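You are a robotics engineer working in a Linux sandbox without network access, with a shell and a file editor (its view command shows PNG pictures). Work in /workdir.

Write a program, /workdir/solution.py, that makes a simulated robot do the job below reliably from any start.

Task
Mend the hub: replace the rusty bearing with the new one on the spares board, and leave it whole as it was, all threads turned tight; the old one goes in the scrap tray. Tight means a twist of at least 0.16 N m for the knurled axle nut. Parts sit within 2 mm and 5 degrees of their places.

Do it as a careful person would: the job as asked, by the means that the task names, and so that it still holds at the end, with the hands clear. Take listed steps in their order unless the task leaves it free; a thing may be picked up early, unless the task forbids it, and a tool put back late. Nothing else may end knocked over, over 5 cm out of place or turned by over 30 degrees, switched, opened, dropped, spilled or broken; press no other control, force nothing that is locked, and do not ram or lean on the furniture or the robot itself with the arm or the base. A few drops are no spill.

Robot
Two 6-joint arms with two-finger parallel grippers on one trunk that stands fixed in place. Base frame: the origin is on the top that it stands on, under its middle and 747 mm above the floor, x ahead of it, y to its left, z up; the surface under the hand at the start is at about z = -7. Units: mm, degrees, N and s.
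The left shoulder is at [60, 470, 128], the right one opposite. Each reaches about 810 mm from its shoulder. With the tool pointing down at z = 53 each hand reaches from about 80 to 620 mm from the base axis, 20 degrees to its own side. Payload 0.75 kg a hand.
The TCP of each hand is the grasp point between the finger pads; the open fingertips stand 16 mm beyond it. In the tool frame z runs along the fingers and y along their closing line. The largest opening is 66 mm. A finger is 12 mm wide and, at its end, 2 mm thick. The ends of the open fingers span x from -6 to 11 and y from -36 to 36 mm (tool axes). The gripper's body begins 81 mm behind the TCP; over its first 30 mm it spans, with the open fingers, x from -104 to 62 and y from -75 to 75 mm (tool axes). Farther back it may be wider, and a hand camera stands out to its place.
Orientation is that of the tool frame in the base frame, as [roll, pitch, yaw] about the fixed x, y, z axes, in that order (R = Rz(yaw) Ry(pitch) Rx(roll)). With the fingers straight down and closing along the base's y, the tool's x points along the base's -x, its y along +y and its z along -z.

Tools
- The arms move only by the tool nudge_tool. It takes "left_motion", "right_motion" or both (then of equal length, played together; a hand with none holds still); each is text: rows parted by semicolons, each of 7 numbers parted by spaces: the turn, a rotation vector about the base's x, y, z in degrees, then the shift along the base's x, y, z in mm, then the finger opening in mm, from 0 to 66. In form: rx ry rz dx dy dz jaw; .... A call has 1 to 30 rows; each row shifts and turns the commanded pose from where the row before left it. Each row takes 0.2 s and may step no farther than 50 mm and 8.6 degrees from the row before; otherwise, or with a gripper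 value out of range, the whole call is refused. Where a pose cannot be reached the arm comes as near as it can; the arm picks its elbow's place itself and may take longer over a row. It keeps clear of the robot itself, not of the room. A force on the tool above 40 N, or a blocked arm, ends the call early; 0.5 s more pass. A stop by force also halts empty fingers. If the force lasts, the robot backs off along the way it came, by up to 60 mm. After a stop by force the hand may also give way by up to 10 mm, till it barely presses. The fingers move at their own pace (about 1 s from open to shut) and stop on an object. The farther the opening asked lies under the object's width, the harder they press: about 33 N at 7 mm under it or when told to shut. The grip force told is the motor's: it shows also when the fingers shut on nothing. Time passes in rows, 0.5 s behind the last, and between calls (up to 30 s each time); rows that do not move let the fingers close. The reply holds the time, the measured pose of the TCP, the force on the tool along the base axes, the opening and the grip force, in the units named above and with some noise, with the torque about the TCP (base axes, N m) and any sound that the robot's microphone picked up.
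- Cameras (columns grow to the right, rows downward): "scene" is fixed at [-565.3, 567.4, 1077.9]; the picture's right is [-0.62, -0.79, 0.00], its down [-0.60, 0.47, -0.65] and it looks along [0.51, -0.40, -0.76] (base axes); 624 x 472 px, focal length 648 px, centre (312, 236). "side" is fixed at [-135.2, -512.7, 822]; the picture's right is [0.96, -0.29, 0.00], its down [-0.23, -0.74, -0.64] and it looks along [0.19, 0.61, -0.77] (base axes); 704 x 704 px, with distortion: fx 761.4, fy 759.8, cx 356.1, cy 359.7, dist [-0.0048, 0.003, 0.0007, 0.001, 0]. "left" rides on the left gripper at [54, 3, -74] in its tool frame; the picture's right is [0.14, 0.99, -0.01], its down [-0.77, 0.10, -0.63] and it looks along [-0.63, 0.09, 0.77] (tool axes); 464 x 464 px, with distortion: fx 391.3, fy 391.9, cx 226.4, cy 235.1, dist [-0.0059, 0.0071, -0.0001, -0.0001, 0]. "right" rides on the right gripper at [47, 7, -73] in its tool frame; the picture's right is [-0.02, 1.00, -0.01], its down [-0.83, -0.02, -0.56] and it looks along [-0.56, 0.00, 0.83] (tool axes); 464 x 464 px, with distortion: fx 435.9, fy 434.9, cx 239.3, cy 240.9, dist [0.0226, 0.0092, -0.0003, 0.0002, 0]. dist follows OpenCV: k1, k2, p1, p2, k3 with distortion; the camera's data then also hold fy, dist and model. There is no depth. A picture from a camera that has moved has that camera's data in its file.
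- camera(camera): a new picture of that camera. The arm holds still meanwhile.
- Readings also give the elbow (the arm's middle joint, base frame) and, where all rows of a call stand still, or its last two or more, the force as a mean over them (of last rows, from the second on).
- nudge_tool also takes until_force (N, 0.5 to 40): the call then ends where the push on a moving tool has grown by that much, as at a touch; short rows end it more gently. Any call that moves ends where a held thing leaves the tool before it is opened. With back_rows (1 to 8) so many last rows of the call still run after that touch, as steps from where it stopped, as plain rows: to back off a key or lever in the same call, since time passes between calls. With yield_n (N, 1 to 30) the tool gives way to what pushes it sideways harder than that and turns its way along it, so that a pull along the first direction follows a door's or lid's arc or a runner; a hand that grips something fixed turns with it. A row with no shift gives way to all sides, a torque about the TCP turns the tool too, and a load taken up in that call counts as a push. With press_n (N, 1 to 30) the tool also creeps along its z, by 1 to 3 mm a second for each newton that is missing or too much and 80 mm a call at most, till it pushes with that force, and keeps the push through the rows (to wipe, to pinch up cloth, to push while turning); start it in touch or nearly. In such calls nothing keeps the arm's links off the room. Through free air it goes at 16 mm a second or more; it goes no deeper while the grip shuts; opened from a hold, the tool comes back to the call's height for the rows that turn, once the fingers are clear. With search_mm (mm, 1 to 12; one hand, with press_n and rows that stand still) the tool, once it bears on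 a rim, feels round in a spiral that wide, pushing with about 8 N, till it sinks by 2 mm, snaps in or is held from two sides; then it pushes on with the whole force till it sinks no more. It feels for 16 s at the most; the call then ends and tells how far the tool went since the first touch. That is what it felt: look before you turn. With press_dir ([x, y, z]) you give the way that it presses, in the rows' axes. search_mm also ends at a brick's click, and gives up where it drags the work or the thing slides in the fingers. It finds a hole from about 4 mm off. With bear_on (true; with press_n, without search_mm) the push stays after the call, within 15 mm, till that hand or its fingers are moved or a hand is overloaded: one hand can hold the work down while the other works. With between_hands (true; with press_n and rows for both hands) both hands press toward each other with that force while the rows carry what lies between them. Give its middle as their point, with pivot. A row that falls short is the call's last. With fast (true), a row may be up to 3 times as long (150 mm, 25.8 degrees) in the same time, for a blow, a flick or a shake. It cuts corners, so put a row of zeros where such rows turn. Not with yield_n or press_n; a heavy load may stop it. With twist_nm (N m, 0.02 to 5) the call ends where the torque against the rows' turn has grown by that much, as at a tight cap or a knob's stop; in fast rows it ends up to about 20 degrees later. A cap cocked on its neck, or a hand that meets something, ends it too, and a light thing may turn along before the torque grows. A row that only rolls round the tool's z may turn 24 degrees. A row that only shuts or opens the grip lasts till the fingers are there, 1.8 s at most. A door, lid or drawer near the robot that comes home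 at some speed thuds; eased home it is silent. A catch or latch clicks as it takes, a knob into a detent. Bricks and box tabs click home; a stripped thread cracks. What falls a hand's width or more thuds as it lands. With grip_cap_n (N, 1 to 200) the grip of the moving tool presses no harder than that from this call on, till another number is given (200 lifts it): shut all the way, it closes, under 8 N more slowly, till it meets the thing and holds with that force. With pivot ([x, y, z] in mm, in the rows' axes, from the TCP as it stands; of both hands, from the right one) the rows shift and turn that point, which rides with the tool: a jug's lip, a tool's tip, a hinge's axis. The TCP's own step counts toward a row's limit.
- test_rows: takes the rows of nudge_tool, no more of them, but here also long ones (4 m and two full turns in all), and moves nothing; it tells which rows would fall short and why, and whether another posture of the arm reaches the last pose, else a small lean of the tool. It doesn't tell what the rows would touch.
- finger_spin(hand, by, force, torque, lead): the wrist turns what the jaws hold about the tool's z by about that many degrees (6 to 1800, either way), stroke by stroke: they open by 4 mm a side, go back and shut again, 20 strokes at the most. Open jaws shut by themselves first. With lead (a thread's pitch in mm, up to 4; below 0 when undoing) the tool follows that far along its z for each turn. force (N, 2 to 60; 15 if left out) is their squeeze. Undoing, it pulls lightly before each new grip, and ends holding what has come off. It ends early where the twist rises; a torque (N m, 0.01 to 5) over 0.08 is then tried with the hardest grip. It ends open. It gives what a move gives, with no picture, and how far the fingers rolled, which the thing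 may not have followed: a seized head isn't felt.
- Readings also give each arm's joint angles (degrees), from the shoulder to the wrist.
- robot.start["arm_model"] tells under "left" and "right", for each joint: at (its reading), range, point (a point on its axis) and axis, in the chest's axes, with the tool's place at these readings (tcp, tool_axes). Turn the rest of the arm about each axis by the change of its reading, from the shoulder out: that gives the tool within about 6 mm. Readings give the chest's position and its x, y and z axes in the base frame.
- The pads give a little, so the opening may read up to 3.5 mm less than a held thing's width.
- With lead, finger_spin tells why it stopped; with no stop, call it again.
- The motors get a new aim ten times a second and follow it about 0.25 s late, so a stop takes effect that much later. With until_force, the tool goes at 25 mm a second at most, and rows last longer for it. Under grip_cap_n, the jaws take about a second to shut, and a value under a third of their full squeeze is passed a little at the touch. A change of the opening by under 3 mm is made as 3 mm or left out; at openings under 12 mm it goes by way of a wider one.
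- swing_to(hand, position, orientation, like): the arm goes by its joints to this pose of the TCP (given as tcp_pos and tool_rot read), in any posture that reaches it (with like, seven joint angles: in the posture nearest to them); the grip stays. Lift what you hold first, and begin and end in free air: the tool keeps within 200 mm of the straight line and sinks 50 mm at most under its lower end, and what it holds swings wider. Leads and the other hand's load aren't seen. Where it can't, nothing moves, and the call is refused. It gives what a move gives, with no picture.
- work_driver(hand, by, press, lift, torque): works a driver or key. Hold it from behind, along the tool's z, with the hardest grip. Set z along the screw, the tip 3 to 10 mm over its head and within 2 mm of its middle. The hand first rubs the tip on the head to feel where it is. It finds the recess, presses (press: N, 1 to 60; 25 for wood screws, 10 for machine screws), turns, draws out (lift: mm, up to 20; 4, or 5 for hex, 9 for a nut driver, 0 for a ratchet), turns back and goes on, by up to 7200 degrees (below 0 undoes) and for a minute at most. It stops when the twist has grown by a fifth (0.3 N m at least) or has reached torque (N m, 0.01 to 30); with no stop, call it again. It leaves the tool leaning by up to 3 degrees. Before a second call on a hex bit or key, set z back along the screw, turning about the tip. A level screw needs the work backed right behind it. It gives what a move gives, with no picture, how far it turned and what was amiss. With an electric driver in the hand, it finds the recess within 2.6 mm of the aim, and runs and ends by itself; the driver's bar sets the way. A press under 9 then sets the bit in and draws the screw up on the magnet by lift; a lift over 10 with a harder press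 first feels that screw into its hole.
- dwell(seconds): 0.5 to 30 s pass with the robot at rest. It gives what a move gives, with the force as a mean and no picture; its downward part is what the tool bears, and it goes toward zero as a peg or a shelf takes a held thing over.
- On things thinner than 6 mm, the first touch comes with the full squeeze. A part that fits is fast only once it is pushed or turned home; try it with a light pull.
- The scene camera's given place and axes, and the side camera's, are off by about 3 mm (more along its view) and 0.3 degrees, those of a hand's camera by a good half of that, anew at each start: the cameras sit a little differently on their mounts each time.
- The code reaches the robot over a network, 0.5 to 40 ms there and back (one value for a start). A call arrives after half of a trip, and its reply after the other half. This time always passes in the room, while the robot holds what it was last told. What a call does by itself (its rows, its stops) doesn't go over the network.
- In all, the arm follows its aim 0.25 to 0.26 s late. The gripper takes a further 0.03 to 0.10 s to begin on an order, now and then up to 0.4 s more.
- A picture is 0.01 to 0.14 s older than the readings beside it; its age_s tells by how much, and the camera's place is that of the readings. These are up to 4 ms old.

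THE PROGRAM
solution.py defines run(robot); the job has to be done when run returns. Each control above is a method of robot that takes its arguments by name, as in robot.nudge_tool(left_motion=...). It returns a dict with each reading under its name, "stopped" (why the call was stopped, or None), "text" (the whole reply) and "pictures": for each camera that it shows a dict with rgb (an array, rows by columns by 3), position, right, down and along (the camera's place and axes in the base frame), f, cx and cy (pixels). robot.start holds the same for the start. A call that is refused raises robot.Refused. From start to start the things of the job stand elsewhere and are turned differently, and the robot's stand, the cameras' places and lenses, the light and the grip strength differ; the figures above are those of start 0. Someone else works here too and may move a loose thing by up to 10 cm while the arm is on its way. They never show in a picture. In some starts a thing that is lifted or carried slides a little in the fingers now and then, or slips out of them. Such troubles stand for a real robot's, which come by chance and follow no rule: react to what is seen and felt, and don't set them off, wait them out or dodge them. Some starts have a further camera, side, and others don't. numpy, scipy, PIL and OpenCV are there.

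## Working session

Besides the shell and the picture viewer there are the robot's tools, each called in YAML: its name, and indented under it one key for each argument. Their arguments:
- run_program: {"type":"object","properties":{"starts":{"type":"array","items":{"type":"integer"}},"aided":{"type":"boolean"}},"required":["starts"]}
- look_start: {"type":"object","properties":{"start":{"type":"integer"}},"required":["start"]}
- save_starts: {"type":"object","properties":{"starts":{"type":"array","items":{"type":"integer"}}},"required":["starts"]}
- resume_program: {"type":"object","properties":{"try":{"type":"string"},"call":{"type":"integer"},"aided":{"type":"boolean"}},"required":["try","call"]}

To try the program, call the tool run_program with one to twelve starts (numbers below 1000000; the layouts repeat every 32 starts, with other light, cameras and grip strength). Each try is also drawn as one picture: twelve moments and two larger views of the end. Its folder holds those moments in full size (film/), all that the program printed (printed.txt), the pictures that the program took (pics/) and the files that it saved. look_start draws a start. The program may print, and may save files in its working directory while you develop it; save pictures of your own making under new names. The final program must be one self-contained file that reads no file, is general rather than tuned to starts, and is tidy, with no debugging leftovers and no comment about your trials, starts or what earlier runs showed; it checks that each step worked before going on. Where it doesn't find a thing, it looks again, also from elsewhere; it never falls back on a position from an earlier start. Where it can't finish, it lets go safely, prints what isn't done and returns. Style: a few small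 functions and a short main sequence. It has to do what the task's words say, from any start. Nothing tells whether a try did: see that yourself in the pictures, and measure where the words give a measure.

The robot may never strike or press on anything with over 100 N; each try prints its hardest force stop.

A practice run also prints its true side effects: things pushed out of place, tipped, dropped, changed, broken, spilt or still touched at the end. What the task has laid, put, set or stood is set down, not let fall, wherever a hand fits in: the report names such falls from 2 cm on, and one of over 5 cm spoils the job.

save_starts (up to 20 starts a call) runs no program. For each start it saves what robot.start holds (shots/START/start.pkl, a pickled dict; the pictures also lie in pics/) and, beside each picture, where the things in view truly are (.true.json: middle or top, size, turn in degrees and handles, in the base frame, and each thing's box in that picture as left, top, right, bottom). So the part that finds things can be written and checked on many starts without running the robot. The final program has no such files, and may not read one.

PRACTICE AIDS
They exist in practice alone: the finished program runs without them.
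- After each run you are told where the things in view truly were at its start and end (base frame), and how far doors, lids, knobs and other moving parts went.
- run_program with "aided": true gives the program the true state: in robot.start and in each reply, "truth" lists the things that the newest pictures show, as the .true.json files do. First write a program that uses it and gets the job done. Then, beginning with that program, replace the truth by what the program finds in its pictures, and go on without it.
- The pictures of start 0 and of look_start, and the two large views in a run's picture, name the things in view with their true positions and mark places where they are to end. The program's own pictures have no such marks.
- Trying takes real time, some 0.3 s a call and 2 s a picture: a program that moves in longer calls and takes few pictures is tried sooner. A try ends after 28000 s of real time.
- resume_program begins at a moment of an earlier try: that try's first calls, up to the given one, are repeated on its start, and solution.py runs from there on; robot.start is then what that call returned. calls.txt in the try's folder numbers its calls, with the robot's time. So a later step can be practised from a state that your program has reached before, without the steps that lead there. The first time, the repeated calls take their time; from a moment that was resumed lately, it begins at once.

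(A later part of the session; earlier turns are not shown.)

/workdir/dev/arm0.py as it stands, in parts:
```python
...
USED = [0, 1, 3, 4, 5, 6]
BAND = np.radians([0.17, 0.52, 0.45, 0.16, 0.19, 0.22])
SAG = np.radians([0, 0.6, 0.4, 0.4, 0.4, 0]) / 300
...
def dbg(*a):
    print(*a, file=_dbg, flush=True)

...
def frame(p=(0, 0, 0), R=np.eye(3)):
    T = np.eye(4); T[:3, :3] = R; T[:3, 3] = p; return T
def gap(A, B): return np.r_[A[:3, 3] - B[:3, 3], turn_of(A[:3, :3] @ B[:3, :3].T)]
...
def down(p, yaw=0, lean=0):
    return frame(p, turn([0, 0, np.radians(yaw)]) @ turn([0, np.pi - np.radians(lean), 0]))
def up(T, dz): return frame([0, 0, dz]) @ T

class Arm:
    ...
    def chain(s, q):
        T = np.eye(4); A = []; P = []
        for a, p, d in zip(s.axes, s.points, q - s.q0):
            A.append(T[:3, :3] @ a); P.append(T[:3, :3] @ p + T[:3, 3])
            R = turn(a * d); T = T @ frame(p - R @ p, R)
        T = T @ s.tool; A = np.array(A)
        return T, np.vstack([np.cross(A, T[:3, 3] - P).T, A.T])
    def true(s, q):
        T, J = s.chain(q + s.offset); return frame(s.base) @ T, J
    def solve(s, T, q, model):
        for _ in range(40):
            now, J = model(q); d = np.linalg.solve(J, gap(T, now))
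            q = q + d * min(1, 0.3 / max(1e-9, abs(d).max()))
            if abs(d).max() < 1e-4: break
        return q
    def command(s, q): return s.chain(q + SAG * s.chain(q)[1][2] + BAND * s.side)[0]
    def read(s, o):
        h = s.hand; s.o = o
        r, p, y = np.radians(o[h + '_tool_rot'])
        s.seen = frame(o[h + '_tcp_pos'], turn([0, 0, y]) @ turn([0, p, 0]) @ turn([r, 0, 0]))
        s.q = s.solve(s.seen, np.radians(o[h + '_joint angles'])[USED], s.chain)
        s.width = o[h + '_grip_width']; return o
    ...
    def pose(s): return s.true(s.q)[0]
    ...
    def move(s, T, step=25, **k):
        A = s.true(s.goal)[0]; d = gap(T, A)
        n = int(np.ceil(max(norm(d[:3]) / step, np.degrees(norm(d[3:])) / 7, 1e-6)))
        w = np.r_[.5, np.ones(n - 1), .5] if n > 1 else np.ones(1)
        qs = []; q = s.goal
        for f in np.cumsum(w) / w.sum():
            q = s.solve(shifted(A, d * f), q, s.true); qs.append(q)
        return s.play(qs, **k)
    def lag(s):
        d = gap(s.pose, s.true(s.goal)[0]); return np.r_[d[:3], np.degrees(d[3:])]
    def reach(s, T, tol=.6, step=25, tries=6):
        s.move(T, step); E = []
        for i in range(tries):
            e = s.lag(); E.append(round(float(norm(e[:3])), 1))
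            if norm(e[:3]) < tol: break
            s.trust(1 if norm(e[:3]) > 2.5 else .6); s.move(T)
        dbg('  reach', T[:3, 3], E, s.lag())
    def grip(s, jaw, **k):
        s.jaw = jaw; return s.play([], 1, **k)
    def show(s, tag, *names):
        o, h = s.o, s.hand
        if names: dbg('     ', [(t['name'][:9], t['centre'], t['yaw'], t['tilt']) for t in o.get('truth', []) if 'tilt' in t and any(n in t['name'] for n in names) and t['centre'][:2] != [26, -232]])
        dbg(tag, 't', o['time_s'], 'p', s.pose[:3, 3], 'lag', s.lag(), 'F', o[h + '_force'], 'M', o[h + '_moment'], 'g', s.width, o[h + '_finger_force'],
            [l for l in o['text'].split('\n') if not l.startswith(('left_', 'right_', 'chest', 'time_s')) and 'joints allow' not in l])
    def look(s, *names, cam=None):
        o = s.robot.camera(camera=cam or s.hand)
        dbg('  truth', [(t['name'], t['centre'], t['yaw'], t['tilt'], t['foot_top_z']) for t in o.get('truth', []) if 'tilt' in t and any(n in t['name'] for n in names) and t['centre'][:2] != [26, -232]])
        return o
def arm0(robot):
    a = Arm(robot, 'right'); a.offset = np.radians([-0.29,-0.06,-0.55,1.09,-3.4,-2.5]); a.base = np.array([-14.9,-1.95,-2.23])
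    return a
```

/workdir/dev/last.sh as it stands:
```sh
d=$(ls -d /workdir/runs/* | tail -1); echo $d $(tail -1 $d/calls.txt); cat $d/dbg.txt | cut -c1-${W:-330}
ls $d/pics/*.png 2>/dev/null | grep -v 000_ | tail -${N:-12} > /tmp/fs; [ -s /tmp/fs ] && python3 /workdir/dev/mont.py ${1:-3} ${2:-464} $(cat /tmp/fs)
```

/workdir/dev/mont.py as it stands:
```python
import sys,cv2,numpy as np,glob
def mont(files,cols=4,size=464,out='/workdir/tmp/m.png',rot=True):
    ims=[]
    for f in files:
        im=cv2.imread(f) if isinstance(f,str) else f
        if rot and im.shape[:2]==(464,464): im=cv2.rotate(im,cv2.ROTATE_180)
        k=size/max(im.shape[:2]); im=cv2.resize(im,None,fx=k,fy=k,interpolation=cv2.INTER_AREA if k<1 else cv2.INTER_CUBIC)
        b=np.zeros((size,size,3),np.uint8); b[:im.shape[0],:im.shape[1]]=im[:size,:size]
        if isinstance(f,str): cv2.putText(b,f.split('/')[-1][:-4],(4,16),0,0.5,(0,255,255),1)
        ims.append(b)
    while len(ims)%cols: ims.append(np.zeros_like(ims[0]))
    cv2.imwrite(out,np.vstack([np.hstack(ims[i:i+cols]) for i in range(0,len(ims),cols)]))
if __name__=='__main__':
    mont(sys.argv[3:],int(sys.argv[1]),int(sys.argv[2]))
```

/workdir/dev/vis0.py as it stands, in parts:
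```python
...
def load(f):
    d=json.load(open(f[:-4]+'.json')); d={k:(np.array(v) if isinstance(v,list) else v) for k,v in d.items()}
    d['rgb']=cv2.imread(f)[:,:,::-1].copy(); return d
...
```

```bash
cd /workdir && N=12 bash dev/last.sh 4 | grep -v "truth \[\]"
```

```text
/workdir/runs/014_start0 213 264.2 s camera
  reach [117. -12. 185.] [4.2, 1.4, 3.2, 2.0, 0.8] [-0.77  0.31  0.14  0.11  0.13  0.02]
  truth [('hub shell', [117.0, -12.0, 78.0], -127.0, 0, [46.0, 109.0])]
  reach [117.   -12.   119.47] [1.6, 1.3, 1.6, 1.8, 2.8, 0.7] [ 0.45 -0.07  0.55 -0.1  -0.16 -0.31]
      [('hub shell', [117.0, -12.0, 80.0], -127.0, 0)]
grip t 205.2 p [118.24 -11.7  123.02] lag [ 1.24  0.3   3.55 -0.11 -0.36 -0.3 ] F [0.2, -3.1, -6.5] M [0.28, 0.05, -0.02] g 38.4 24.6 []
      [('axle stan', [117.0, -12.0, 66.0], -107.0, 0), ('spacer tu', [117.0, -12.0, 78.0], -100.0, 0), ('hub shell', [117.0, -12.0, 110.0], -127.0, 0)]
lifted t 207.4 p [117.96 -11.49 152.89] lag [ 0.96  0.51 -1.58 -0.41 -0.32 -0.3 ] F [0.9, 1.6, -8.1] M [0.25, -0.08, 0.03] g 38.4 26.0 []
      [('axle stan', [117.0, -12.0, 66.0], -107.0, 0), ('spacer tu', [117.0, -12.0, 78.0], -100.0, 0), ('hub shell', [117.0, -12.0, 145.0], -127.0, 0)]
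lifted t 209.5 p [118.03 -11.55 188.03] lag [ 1.03  0.45 -1.44 -0.31 -0.32 -0.37] F [0.4, 2.8, -7.7] M [0.25, -0.09, -0.02] g 38.4 25.2 []
      [('axle stan', [117.0, -12.0, 66.0], -107.0, 0), ('spacer tu', [117.0, -12.0, 78.0], -100.0, 0), ('hub shell', [117.0, -13.0, 184.0], -127.0, 0)]
lifted t 211.7 p [117.73 -12.46 227.54] lag [ 0.73 -0.46  3.07  0.28 -0.46 -0.33] F [-2.6, -16.3, -9.0] M [0.22, -0.16, 0.01] g 38.4 25.6 []
  truth [('hub shell', [117.0, -13.0, 184.0], -127.0, 0, [153.0, 216.0])]
  reach [ 120.  -135.    79.7] [4.5, 1.2] [-1.21 -0.17 -0.   -0.18 -0.04  0.01]
      [('hub shell', [116.0, -134.0, 24.0], -127.0, 0)]
put t 218.7 p [ 118.07 -133.76   67.09] lag [-1.93  1.24  2.39  0.02  0.03  0.17] F [0.1, -0.7, 13.7] M [-0.33, 0.07, -0.01] g 38.4 25.8 []
  truth [('hub shell', [116.0, -134.0, 24.0], -127.0, 0, [-7.0, 56.0])]
  reach [117. -12. 185.] [1.5, 1.8, 1.6, 4.2, 1.0] [ 0.24 -0.51  0.82 -0.39  0.04  0.13]
  truth [('spacer tube', [117.0, -12.0, 78.0], -100.0, 0, [50.0, 105.0])]
  reach [117.   -12.   109.58] [5.5, 1.7, 1.8, 2.1, 1.9, 1.7] [ 0.    0.64 -0.79  0.21 -0.01  0.06]
      [('spacer tu', [117.0, -13.0, 78.0], -103.0, 0)]
grip t 238.7 p [117.37 -12.38 110.48] lag [ 0.37 -0.38  0.9  -0.2  -0.19  0.16] F [0.7, 6.3, 0.4] M [-0.22, 0.14, -0.03] g 16.0 19.3 []
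      [('axle stan', [117.0, -12.0, 66.0], -107.0, 0), ('spacer tu', [117.0, -12.0, 111.0], -103.0, 0), ('hub shell', [116.0, -134.0, 24.0], -127.0, 0), ('rusty bea', [117.0, -12.0, 45.0], -105.0, 0)]
lifted t 240.9 p [117.28 -11.98 142.83] lag [ 0.28  0.02 -1.75 -0.2  -0.17  0.17] F [0.9, 2.0, -7.6] M [0.24, -0.06, 0.03] g 16.0 19.1 []
      [('axle stan', [117.0, -12.0, 66.0], -107.0, 0), ('spacer tu', [117.0, -12.0, 145.0], -103.0, 0), ('hub shell', [116.0, -134.0, 24.0], -127.0, 0), ('rusty bea', [117.0, -12.0, 45.0], -105.0, 0)]
lifted t 243.0 p [117.13 -12.02 177.26] lag [ 0.13 -0.02 -2.32 -0.2  -0.17  0.19] F [0.7, 1.7, -7.1] M [0.25, -0.06, -0.02] g 16.0 19.3 []
      [('axle stan', [117.0, -12.0, 66.0], -107.0, 0), ('spacer tu', [117.0, -12.0, 185.0], -103.0, 0), ('hub shell', [116.0, -134.0, 24.0], -127.0, 0), ('rusty bea', [117.0, -12.0, 45.0], -105.0, 0)]
lifted t 245.2 p [117.32 -11.55 216.81] lag [ 0.32  0.45  2.23  0.09 -0.27  0.03] F [-2.5, -15.9, -7.4] M [0.24, 0.05, 0.0] g 16.0 19.6 []
  truth [('spacer tube', [117.0, -12.0, 185.0], -103.0, 0, [157.0, 212.0])]
  reach [ 200.  -110.    66.7] [4.0, 2.9, 1.4] [-0.78 -0.02 -1.12 -0.1   0.09 -0.05]
      [('spacer tu', [199.0, -109.0, 20.0], -104.0, 0)]
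put t 253.4 p [ 200.14 -109.45   52.78] lag [ 0.14  0.55  1.08  0.09 -0.04 -0.09] F [1.0, 2.4, 8.2] M [-0.29, 0.2, -0.05] g 16.0 19.4 []
  truth [('spacer tube', [199.0, -109.0, 20.0], -104.0, 0, [-7.0, 48.0])]
  reach [117. -12. 185.] [0.6] [ 0.33  0.5   0.23  0.1  -0.15 -0.28]
  truth [('axle stand', [117.0, -12.0, 66.0], -107.0, 0, [-7.0, 139.0]), ('spacer tube', [199.0, -109.0, 20.0], -104.0, 0, [-7.0, 48.0]), ('hub shell', [116.0, -134.0, 24.0], -127.0, 0, [-7.0, 56.0]), ('rusty bearing', [117.0, -12.0, 45.0], -105.0, 0, [40.0, 50.0])]
```

View /workdir/tmp/m.png

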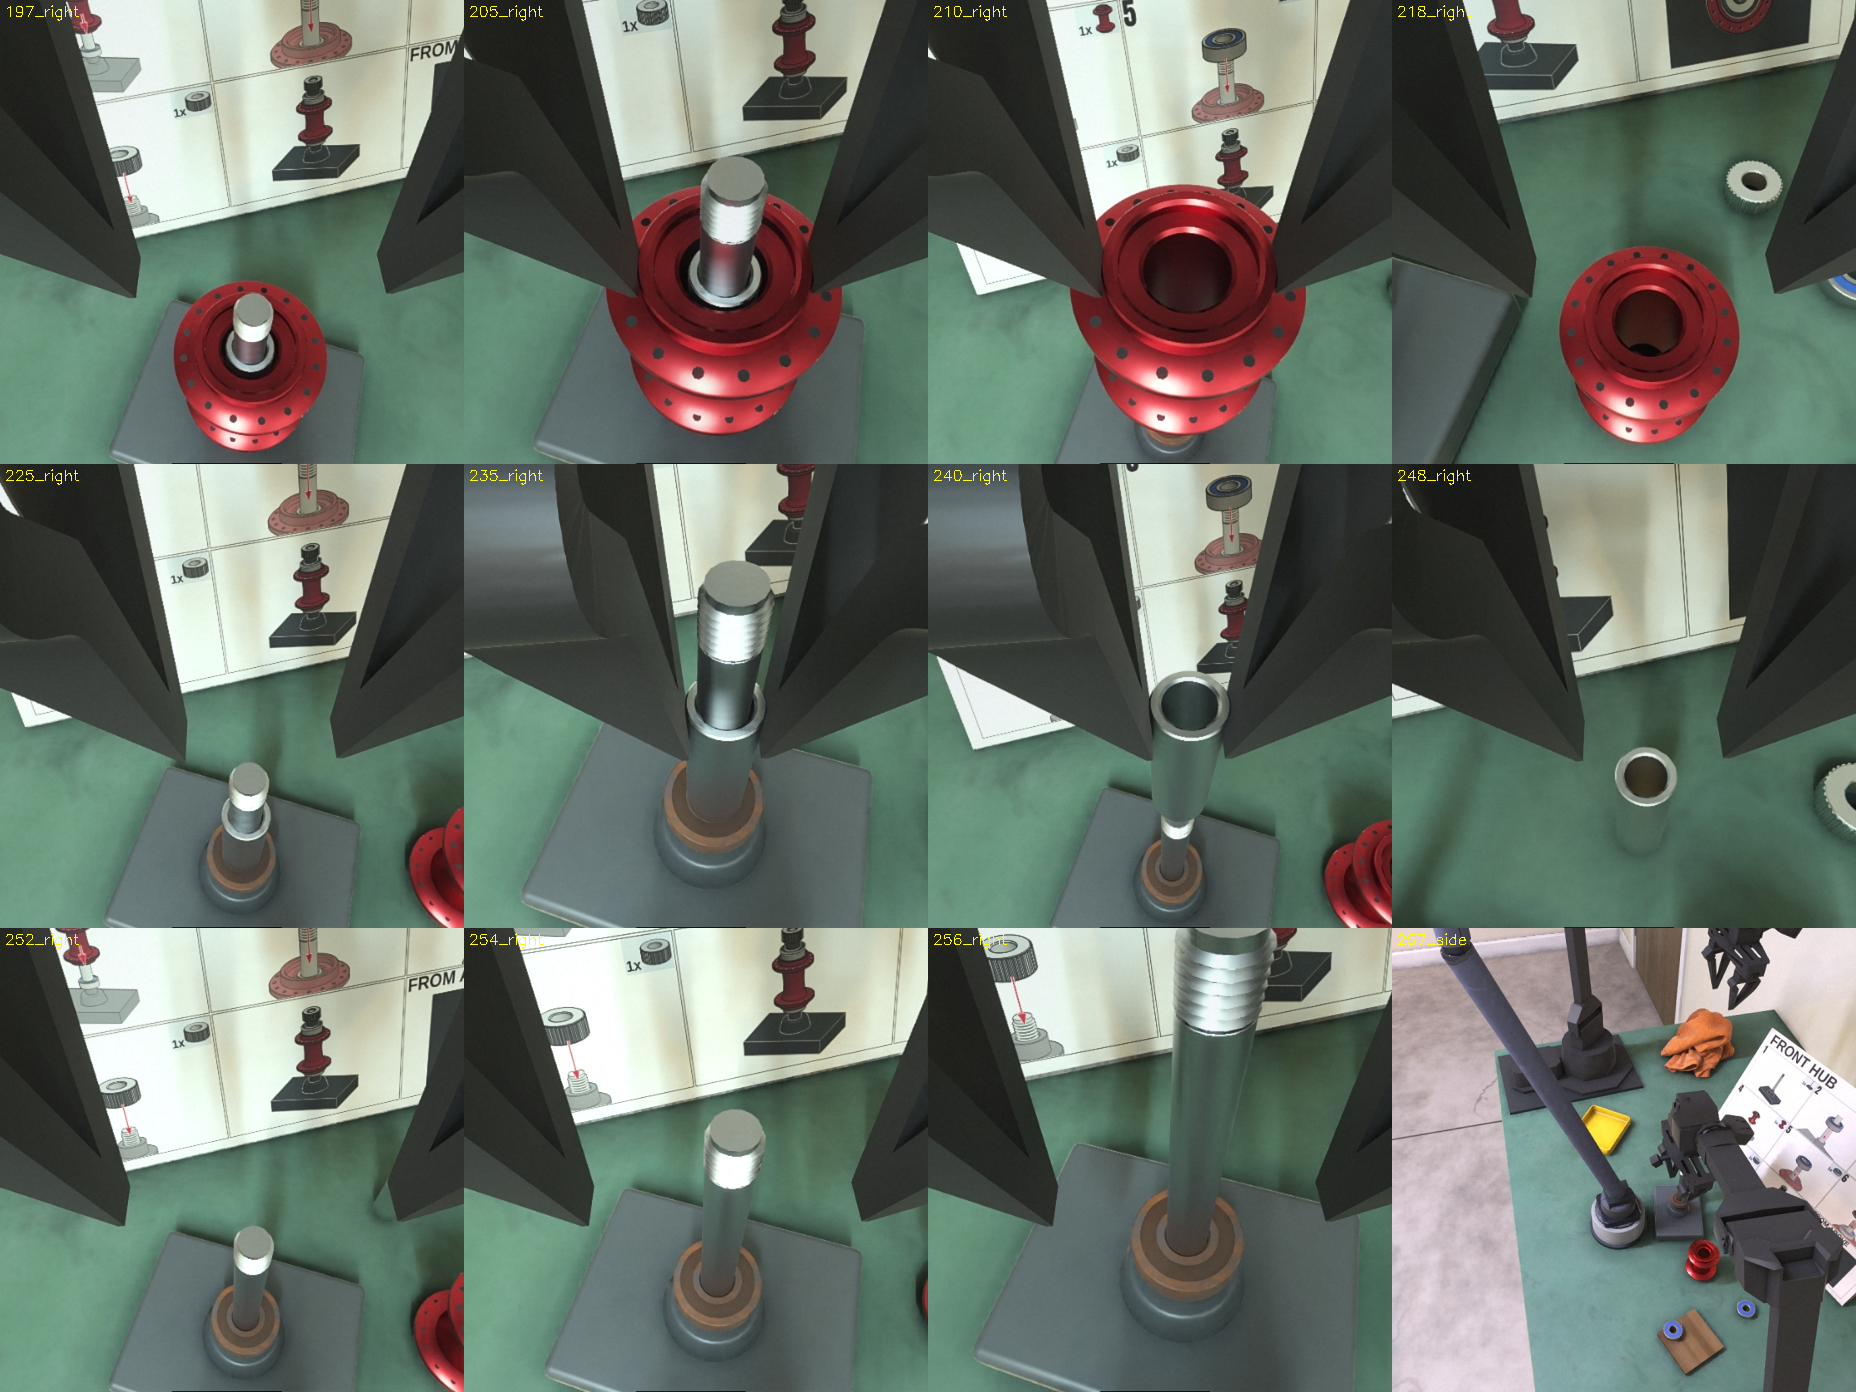

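```bash
cd /workdir && cat > dev/e12.py <<'EOF'
def run(robot):
    a = arm0(robot); H = (140, -20); a.jaw = 60
    a.move(down([117, -12, 180]), 8)
    a.move(down([*H, 200])); qc = a.solve(a.aim, a.q, a.chain); D = []
    def go(q1, n=1):
        nonlocal qc
        rows = []
        for k in range(1, n + 1):
            aim = a.chain(qc + (q1 - qc) * k / n)[0]; d = gap(aim, a.aim); a.aim = aim
            rows.append(' '.join('%.4f' % v for v in (*np.degrees(d[3:]), *d[:3], a.jaw)))
        a.read(robot.nudge_tool(right_motion=';'.join(rows))); qc = q1; D.append((qc, a.q, n))
    u = np.radians([.6, 1, -1, .6, .6, .6])
    for sg, k in ((1, 14), (-1, 24), (1, 24), (-1, 24)):
        for i in range(k): go(qc + sg * .12 * u)
    for n in (1, 2, 4, 8):
        for sg in (1, -1, 1, -1):
            go(qc + sg * 2.5 * u, n); go(qc)
    pickle.dump(D, open('D.pkl', 'wb'))
EOF
cat dev/arm0.py dev/e12.py > solution.py
```

```text
(no output)
```

resume_program:
  try: "014_start0"
  call: 213
  aided: true

```text
start 0: the program ran to its end; ended at 364 s after 120 calls; force stops 0; side effects: none; picture: runs/015_start0/film.png
truly, at the start (base frame, mm): axle stand middle [124.0, -10.0, 66.0], turned -114.0 degrees; bearing middle [26.0, -232.0, 6.0], turned -92.0 degrees; hub shell middle [124.0, -10.0, 78.0], turned -114.0 degrees; bearing middle [124.0, -10.0, 110.0], turned -114.0 degrees; dust cap middle [124.0, -10.0, 122.0], turned -114.0 degrees; knurled axle nut middle [124.0, -10.0, 138.0], turned 176.0 degrees; scrap tray top [31.0, 247.0, -4.0], turned 138.0 degrees; hub leaflet middle [358.0, -44.0, 125.0], turned -74.0 degrees; orange t-shirt middle [358.0, 458.0, 25.0], its own corners (two of the hem, then the upper outer ends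) [[348.0, 544.0, -6.0], [362.0, 466.0, -6.0], [257.0, 415.0, -6.0], [435.0, 511.0, -6.0]], the middle of its top edge [325.0, 370.0, -5.0], 21% lying open; scrap tray middle [31.0, 247.0, 3.0], turned -42.0 degrees; spares board middle [49.0, -253.0, -3.0], turned -74.0 degrees
truly, at the end (base frame, mm): axle stand middle [117.0, -12.0, 66.0], turned -107.0 degrees; bearing middle [26.0, -232.0, 6.0], turned -92.0 degrees; spacer tube middle [199.0, -109.0, 20.0], turned -104.0 degrees; hub shell middle [116.0, -134.0, 24.0], turned -127.0 degrees; bearing middle [160.0, -230.0, -3.0], turned -106.0 degrees; dust cap middle [217.0, -249.0, -1.0], turned -33.0 degrees; knurled axle nut middle [209.0, -192.0, -2.0], turned -22.0 degrees; rusty bearing middle [117.0, -12.0, 45.0], turned -105.0 degrees; scrap tray top [31.0, 247.0, -4.0], turned 138.0 degrees; hub leaflet middle [358.0, -44.0, 125.0], turned -74.0 degrees; spares board middle [49.0, -253.0, -3.0], turned -74.0 degrees; scrap tray middle [31.0, 247.0, 3.0], turned -42.0 degrees; orange t-shirt middle [358.0, 458.0, 25.0], its own corners (two of the hem, then the upper outer ends) [[348.0, 544.0, -6.0], [362.0, 466.0, -6.0], [257.0, 415.0, -6.0], [435.0, 511.0, -6.0]], the middle of its top edge [325.0, 370.0, -5.0], 21% lying open
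```

```bash
cd /workdir && cat > tmp/a10.py <<'EOF'
import pickle,numpy as np,cv2,glob
np.set_printoptions(precision=2, suppress=True, linewidth=200)
D=pickle.load(open(sorted(glob.glob('runs/*/D.pkl'))[-1],'rb')); C=np.degrees([d[0] for d in D]);Q=np.degrees([d[1] for d in D])
im=np.full((6*170,1300,3),255,np.uint8)
for j in range(6):
    m=C[:,j].mean()
    for g in range(-2,3): cv2.line(im,(0,j*170+85+g*40),(1300,j*170+85+g*40),(220,220,220),1)
    for A,c in((C,(255,0,0)),(Q,(0,0,255))):
        p=np.c_[np.arange(len(A))*11,j*170+85-(A[:,j]-m)*40].astype(np.int32); cv2.polylines(im,[p],False,c,1,cv2.LINE_AA)
cv2.imwrite('tmp/m.png',im)
print((C-Q)[86::2])
EOF
python3 tmp/a10.py
```

```text
[[-0.15 -0.4  -2.11  0.17  0.76  0.35]
 [-0.14 -2.31 -0.83 -0.28  0.06 -0.32]
 [-0.03 -0.54 -1.93 -0.01  0.58  0.46]
 [-0.09 -2.16 -1.02 -0.45  0.08  0.12]
 [ 0.05 -0.47 -2.04 -0.    0.63  0.54]
 [-0.17 -2.27 -0.79 -0.26 -0.01 -0.05]
 [-0.07 -0.26 -2.29  0.12  1.    0.12]
 [-0.18 -2.29 -0.76 -0.35 -0.03  0.04]
 [-0.03 -0.3  -2.26  0.24  0.83  0.07]
 [-0.33 -2.17 -1.05 -0.17  0.16 -0.11]
 [-0.05 -0.46 -2.02  0.15  0.63 -0.05]
 [-0.35 -2.25 -0.9  -0.18  0.1  -0.23]
 [-0.06 -0.23 -2.3   0.24  0.79  0.04]
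 [-0.28 -2.09 -1.05 -0.3   0.28 -0.07]
 [ 0.12 -0.42 -2.12  0.16  0.79  0.21]
 [-0.29 -2.05 -1.11 -0.2   0.3  -0.08]]
```

View /workdir/tmp/m.png

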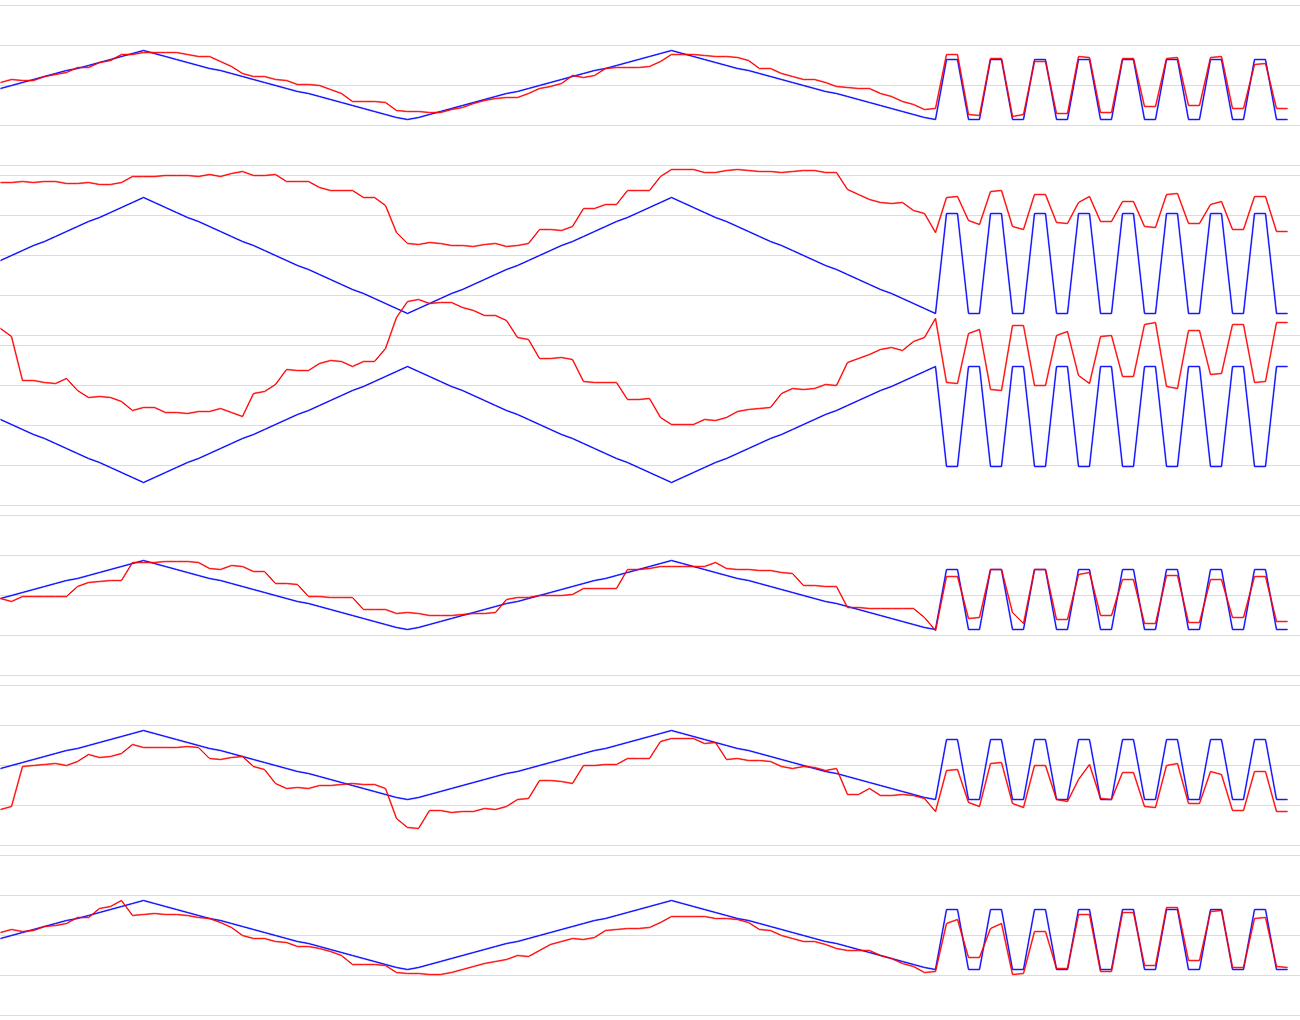

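```bash
cd /workdir && python3 - <<'EOF'
s=open('dev/arm0.py').read()
s=s.replace("BAND = np.radians([0.17, 0.52, 0.45, 0.16, 0.19, 0.22])","BAND = np.radians([0.14, 0, 0.48, 0.17, 0.24, 0.18])\nLOADED = np.radians([0, 0.0018, 0, 0, 0, 0])")
s=s.replace("    def command(s, q): return s.chain(q + SAG * s.chain(q)[1][2] + BAND * s.side)[0]","    def command(s, q):\n        lever = s.chain(q)[1][2]\n        return s.chain(q + SAG * lever + (BAND + LOADED * abs(lever)) * s.side)[0]")
open('dev/arm0.py','w').write(s)
EOF
cat > dev/e13.py <<'EOF'
def run(robot):
    a = arm0(robot); N = ('stand', 'rusty'); Z = -7.3; S = .989; H = (117, -12); tip = frame([0, 0, -16])
    a.jaw = 50
    for lean in (0, -12, -20):
        P = lambda z: down([*H, Z + z * S], 80, lean) @ tip
        a.move(up(a.pose, 160 - a.pose[2, 3]), 12); a.reach(P(160), tol=1.5); a.reach(P(62), tol=1.5, step=12)
        for z in range(59, 33, -3):
            a.move(P(z), 3); dbg(lean, z, a.lag()[:3], a.o['right_force'])
            if a.lag()[2] > 3: break
        a.show('end', *N); a.look(); a.look(cam='side')
        if lean != -20: a.move(P(62), 8)
    a.reach(P(50), step=5, tol=1); a.grip(20); a.show('grip', *N); a.look()
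    for i in range(6):
        a.move(up(a.true(a.goal)[0], 2), 2); a.show('lift', *N)
EOF
cat dev/arm0.py dev/e13.py > solution.py
```

```text
(no output)
```

resume_program:
  try: "014_start0"
  call: 213
  aided: true

```text
start 0: the program ran to its end; ended at 330 s after 61 calls; force stops 0; side effects: rusty bearing is still touched; picture: runs/016_start0/film.png
truly, at the start (base frame, mm): axle stand middle [124.0, -10.0, 66.0], turned -114.0 degrees; bearing middle [26.0, -232.0, 6.0], turned -92.0 degrees; hub shell middle [124.0, -10.0, 78.0], turned -114.0 degrees; bearing middle [124.0, -10.0, 110.0], turned -114.0 degrees; dust cap middle [124.0, -10.0, 122.0], turned -114.0 degrees; knurled axle nut middle [124.0, -10.0, 138.0], turned 176.0 degrees; scrap tray top [31.0, 247.0, -4.0], turned 138.0 degrees; hub leaflet middle [358.0, -44.0, 125.0], turned -74.0 degrees; orange t-shirt middle [358.0, 458.0, 25.0], its own corners (two of the hem, then the upper outer ends) [[348.0, 544.0, -6.0], [362.0, 466.0, -6.0], [257.0, 415.0, -6.0], [435.0, 511.0, -6.0]], the middle of its top edge [325.0, 370.0, -5.0], 21% lying open; scrap tray middle [31.0, 247.0, 3.0], turned -42.0 degrees; spares board middle [49.0, -253.0, -3.0], turned -74.0 degrees
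truly, at the end (base frame, mm): axle stand middle [117.0, -12.0, 66.0], turned -107.0 degrees; bearing middle [26.0, -232.0, 6.0], turned -92.0 degrees; spacer tube middle [199.0, -109.0, 20.0], turned -104.0 degrees; hub shell middle [116.0, -134.0, 24.0], turned -127.0 degrees; bearing middle [160.0, -230.0, -3.0], turned -106.0 degrees; dust cap middle [217.0, -249.0, -1.0], turned -33.0 degrees; knurled axle nut middle [209.0, -192.0, -2.0], turned -22.0 degrees; rusty bearing middle [117.0, -12.0, 56.0], turned -105.0 degrees; scrap tray top [31.0, 247.0, -4.0], turned 138.0 degrees; hub leaflet middle [358.0, -44.0, 125.0], turned -74.0 degrees; spares board middle [49.0, -253.0, -3.0], turned -74.0 degrees; scrap tray middle [31.0, 247.0, 3.0], turned -42.0 degrees; orange t-shirt middle [358.0, 458.0, 25.0], its own corners (two of the hem, then the upper outer ends) [[348.0, 544.0, -6.0], [362.0, 466.0, -6.0], [257.0, 415.0, -6.0], [435.0, 511.0, -6.0]], the middle of its top edge [325.0, 370.0, -5.0], 21% lying open
```

```bash
cd /workdir && N=6 bash dev/last.sh 3 | grep -v "truth \[\]"
```

```text
/workdir/runs/016_start0 274 329.8 s nudge_tool
  reach [117.   -12.   166.94] [5.2, 3.3, 3.2, 3.3, 3.3, 3.5] [-0.65 -0.11  0.71  0.18  0.19  0.21]
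  reach [117.   -12.    70.02] [2.2, 1.9, 1.3] [ 0.74  0.37 -0.96  0.11 -0.12 -0.39]
0 59 [0.77 0.29 0.23] [0.3, 0.7, 4.4]
0 56 [0.79 0.91 0.11] [-0.1, 1.9, 4.2]
0 53 [ 0.7   0.24 -0.03] [0.3, 0.0, 7.3]
0 50 [0.7  0.34 2.94] [0.8, -3.4, 11.4]
0 47 [0.81 0.64 5.97] [0.1, -1.0, 17.7]
      [('axle stan', [117.0, -12.0, 66.0], -107.0, 0), ('rusty bea', [117.0, -12.0, 45.0], -105.0, 0)]
end t 284.6 p [117.81 -11.36  61.16] lag [ 0.81  0.64  5.97  0.62 -0.15 -0.43] F [0.1, -1.0, 17.7] M [0.6, -0.13, 0.04] g 49.9 0.1 []
  reach [117.58  -8.72 166.59] [1.4] [-1.05  0.91 -0.08  0.17 -0.2  -0.09]
  reach [117.58  -8.72  69.67] [1.2] [-0.24  0.77 -0.85  0.16  0.13  0.19]
-12 59 [-0.34  0.6  -1.09] [0.1, 2.2, 3.5]
-12 56 [-0.44  0.62 -0.22] [0.1, 3.2, 8.4]
-12 53 [-0.34  0.83  2.77] [0.5, 6.6, 12.8]
-12 50 [0.09 2.87 4.5 ] [0.1, 5.1, 11.0]
      [('axle stan', [117.0, -12.0, 66.0], -107.0, 0), ('rusty bea', [117.0, -12.0, 45.0], -105.0, 0)]
end t 296.3 p [117.67  -5.85  62.3 ] lag [0.09 2.87 4.5  0.96 0.04 0.13] F [0.1, 5.1, 11.0] M [-0.38, -0.08, 0.01] g 49.9 0.1 []
  reach [117.95  -6.61 165.98] [0.6] [ 0.03  0.43 -0.47  0.27 -0.17 -0.19]
  reach [117.95  -6.61  69.05] [2.1, 1.9, 2.0, 1.7, 1.0] [-0.76  0.36  0.48  0.1  -0.07  0.14]
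-20 59 [-0.66  1.21  2.65] [1.6, 9.7, 1.9]
-20 56 [-0.97 -0.16  0.75] [-1.9, -13.1, 0.7]
-20 53 [-1.18 -0.8   0.06] [-1.0, -9.3, 2.1]
-20 50 [-1.07 -0.18  0.54] [-1.8, -9.1, 1.4]
-20 47 [-0.87  0.98  0.99] [-0.3, 2.5, 3.8]
-20 44 [-0.87  1.29  2.26] [0.4, 2.0, 4.3]
-20 41 [-0.77  1.12  1.82] [1.2, 2.3, 4.3]
-20 38 [-0.77  1.33  3.89] [0.3, 3.8, 9.5]
      [('axle stan', [117.0, -12.0, 66.0], -107.0, 0), ('rusty bea', [117.0, -12.0, 45.0], -105.0, 0)]
end t 315.8 p [117.18  -5.29  49.2 ] lag [-0.77  1.33  3.89  0.1  -0.08  0.09] F [0.3, 3.8, 9.5] M [-0.3, 0.11, -0.02] g 49.9 0.0 []
  reach [117.95  -6.61  57.19] [2.4, 2.7, 2.0, 3.9, 3.4, 1.5] [ 0.38  0.58 -1.36  0.14  0.1  -0.08]
      [('axle stan', [117.0, -12.0, 66.0], -107.0, 0), ('rusty bea', [117.0, -12.0, 45.0], -105.0, 0)]
grip t 324.1 p [118.73  -5.65  56.41] lag [ 0.78  0.96 -0.77  0.1  -0.08  0.01] F [0.6, -0.6, -0.4] M [0.32, 0.05, 0.01] g 30.4 32.6 []
      [('axle stan', [117.0, -12.0, 66.0], -107.0, 0), ('rusty bea', [117.0, -12.0, 46.0], -105.0, 0)]
lift t 325.1 p [118.73  -5.76  57.31] lag [ 0.78  0.86 -1.87  0.1  -0.08  0.01] F [0.9, 3.9, -2.0] M [0.29, 0.04, 0.01] g 30.4 33.1 []
      [('axle stan', [117.0, -12.0, 66.0], -107.0, 0), ('rusty bea', [117.0, -12.0, 48.0], -105.0, 0)]
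lift t 326.0 p [118.73  -5.78  59.2 ] lag [ 0.78  0.83 -1.99  0.   -0.05  0.02] F [2.0, 4.4, -8.7] M [0.24, 0.05, 0.0] g 30.4 33.3 []
      [('axle stan', [117.0, -12.0, 66.0], -107.0, 0), ('rusty bea', [117.0, -12.0, 50.0], -105.0, 0)]
lift t 326.9 p [118.93  -5.8   61.3 ] lag [ 0.98  0.81 -1.89  0.   -0.06  0.02] F [0.6, 5.2, -8.1] M [0.27, 0.03, -0.01] g 30.4 32.9 []
      [('axle stan', [117.0, -12.0, 66.0], -107.0, 0), ('rusty bea', [117.0, -12.0, 51.0], -105.0, 0)]
lift t 327.9 p [118.73  -6.01  62.8 ] lag [ 0.78  0.6  -2.39  0.   -0.05  0.03] F [-0.8, 3.4, -8.7] M [0.27, 0.0, 0.08] g 30.4 33.6 []
      [('axle stan', [117.0, -12.0, 66.0], -107.0, 0), ('rusty bea', [117.0, -12.0, 55.0], -105.0, 0)]
lift t 328.8 p [118.93  -5.92  66.96] lag [ 0.98  0.69 -0.22  0.27 -0.21  0.07] F [2.4, 10.4, -6.0] M [0.25, 0.06, 0.04] g 30.4 33.1 []
      [('axle stan', [117.0, -12.0, 66.0], -107.0, 0), ('rusty bea', [117.0, -12.0, 56.0], -105.0, 0)]
lift t 329.8 p [118.93  -5.82  67.16] lag [ 0.98  0.79 -2.02  0.27 -0.21  0.07] F [1.8, 7.3, -8.3] M [0.33, 0.03, 0.02] g 30.4 33.0 []
```

View /workdir/tmp/m.png

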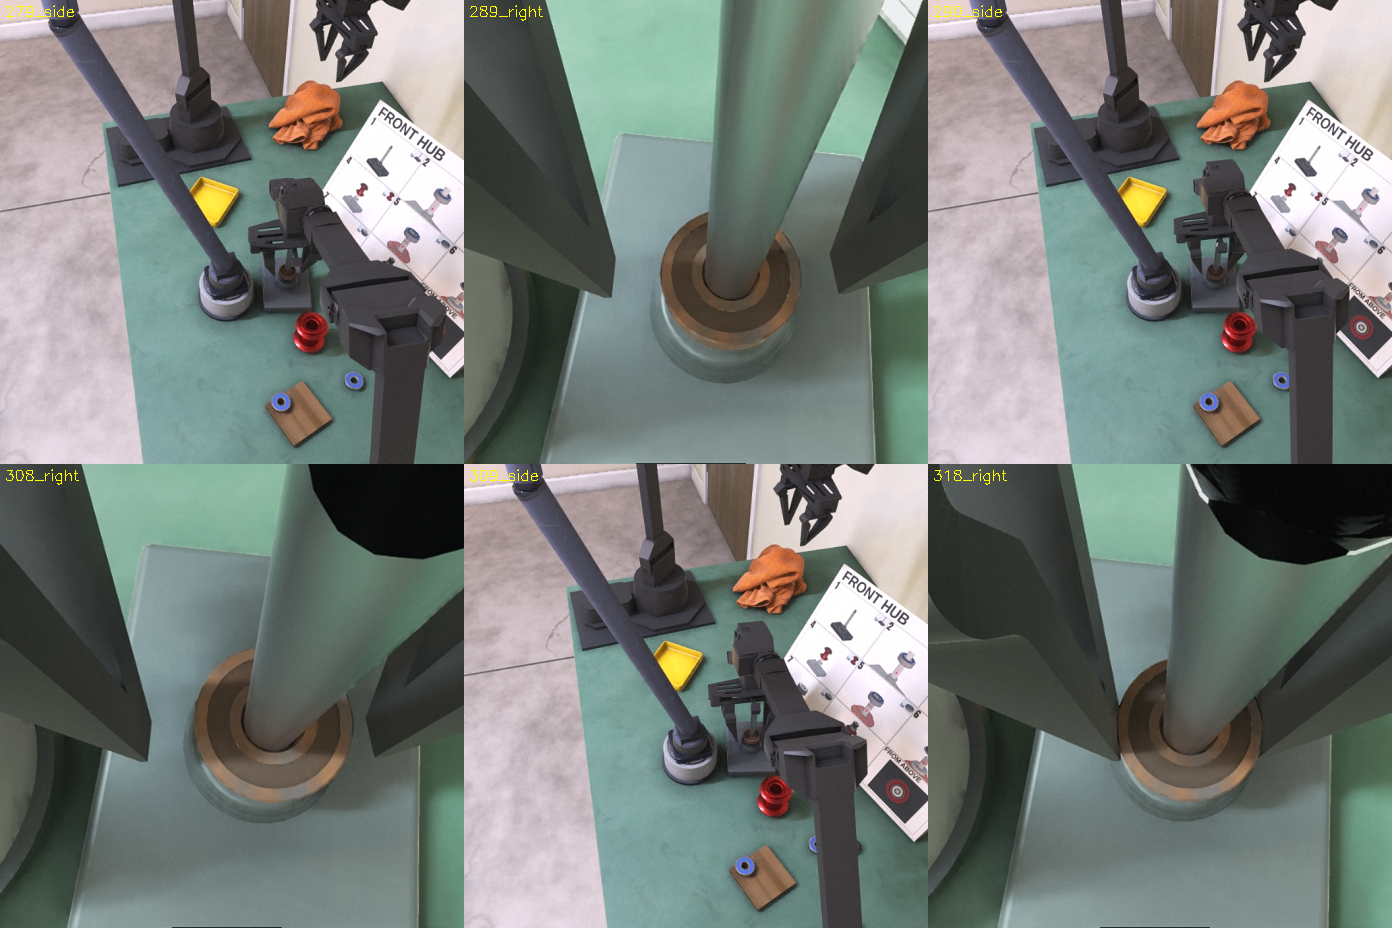

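```bash
cd /workdir && cat > dev/e14.py <<'EOF'
def run(robot):
    a = arm0(robot); N = ('stand', 'rusty'); Z = -7.3; S = .989; H = np.array([117, -12]); tip = frame([0, 0, -16])
    a.jaw = 50
    for lean in (10, 20, 30):
        P = lambda z, d=(0, 0): down([*(H + d), Z + z * S], 80, lean) @ tip
        a.move(up(a.pose, 170 - a.pose[2, 3]), 12); a.reach(P(165), tol=2.5); a.reach(P(62), tol=2.5, step=12)
        for z in range(59, 33, -3):
            a.move(P(z), 3); dbg(lean, z, a.lag()[:3], a.o['right_force'])
            if a.lag()[2] > 3.5: break
        a.show('end', *N); a.look(); a.look(cam='side')
        if lean != 30: a.move(P(62), 8)
    a.reach(P(51), step=5, tol=1); a.grip(20); a.show('grip', *N); a.look()
    a.move(P(160), 8); a.show('off', *N); a.look()
    for d in ((0, 0), (1, 0), (1.5, 0), (2, 0), (2.5, 0), (3, 0), (0, 1), (0, 2), (0, 3), (0, -2), (-2, 0)):
        a.reach(P(152, d), tol=1.2); a.show('over %s' % (d,), *N); a.move(P(138, d), 3); a.show('in', *N); a.move(P(158, d), 6)
EOF
cat dev/arm0.py dev/e14.py > solution.py
```

```text
(no output)
```

resume_program:
  try: "014_start0"
  call: 213
  aided: true

```text
start 0: the program ran to its end; ended at 388 s after 98 calls; force stops 0; side effects: rusty bearing is still touched; picture: runs/017_start0/film.png
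truly, at the start (base frame, mm): axle stand middle [124.0, -10.0, 66.0], turned -114.0 degrees; bearing middle [26.0, -232.0, 6.0], turned -92.0 degrees; hub shell middle [124.0, -10.0, 78.0], turned -114.0 degrees; bearing middle [124.0, -10.0, 110.0], turned -114.0 degrees; dust cap middle [124.0, -10.0, 122.0], turned -114.0 degrees; knurled axle nut middle [124.0, -10.0, 138.0], turned 176.0 degrees; scrap tray top [31.0, 247.0, -4.0], turned 138.0 degrees; hub leaflet middle [358.0, -44.0, 125.0], turned -74.0 degrees; orange t-shirt middle [358.0, 458.0, 25.0], its own corners (two of the hem, then the upper outer ends) [[348.0, 544.0, -6.0], [362.0, 466.0, -6.0], [257.0, 415.0, -6.0], [435.0, 511.0, -6.0]], the middle of its top edge [325.0, 370.0, -5.0], 21% lying open; scrap tray middle [31.0, 247.0, 3.0], turned -42.0 degrees; spares board middle [49.0, -253.0, -3.0], turned -74.0 degrees
truly, at the end (base frame, mm): axle stand middle [116.0, -12.0, 66.0], turned -106.0 degrees; bearing middle [26.0, -232.0, 6.0], turned -92.0 degrees; spacer tube middle [199.0, -109.0, 20.0], turned -104.0 degrees; hub shell middle [116.0, -134.0, 24.0], turned -127.0 degrees; bearing middle [160.0, -230.0, -3.0], turned -106.0 degrees; knurled axle nut middle [209.0, -192.0, -2.0], turned -22.0 degrees; rusty bearing middle [117.0, -14.0, 155.0], turned -101.0 degrees; scrap tray top [31.0, 247.0, -4.0], turned 138.0 degrees; hub leaflet middle [358.0, -44.0, 125.0], turned -74.0 degrees; spares board middle [49.0, -253.0, -3.0], turned -74.0 degrees; scrap tray middle [31.0, 247.0, 3.0], turned -42.0 degrees; orange t-shirt middle [358.0, 458.0, 25.0], its own corners (two of the hem, then the upper outer ends) [[348.0, 544.0, -6.0], [362.0, 466.0, -6.0], [257.0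, 415.0, -6.0], [435.0, 511.0, -6.0]], the middle of its top edge [325.0, 370.0, -5.0], 21% lying open
```

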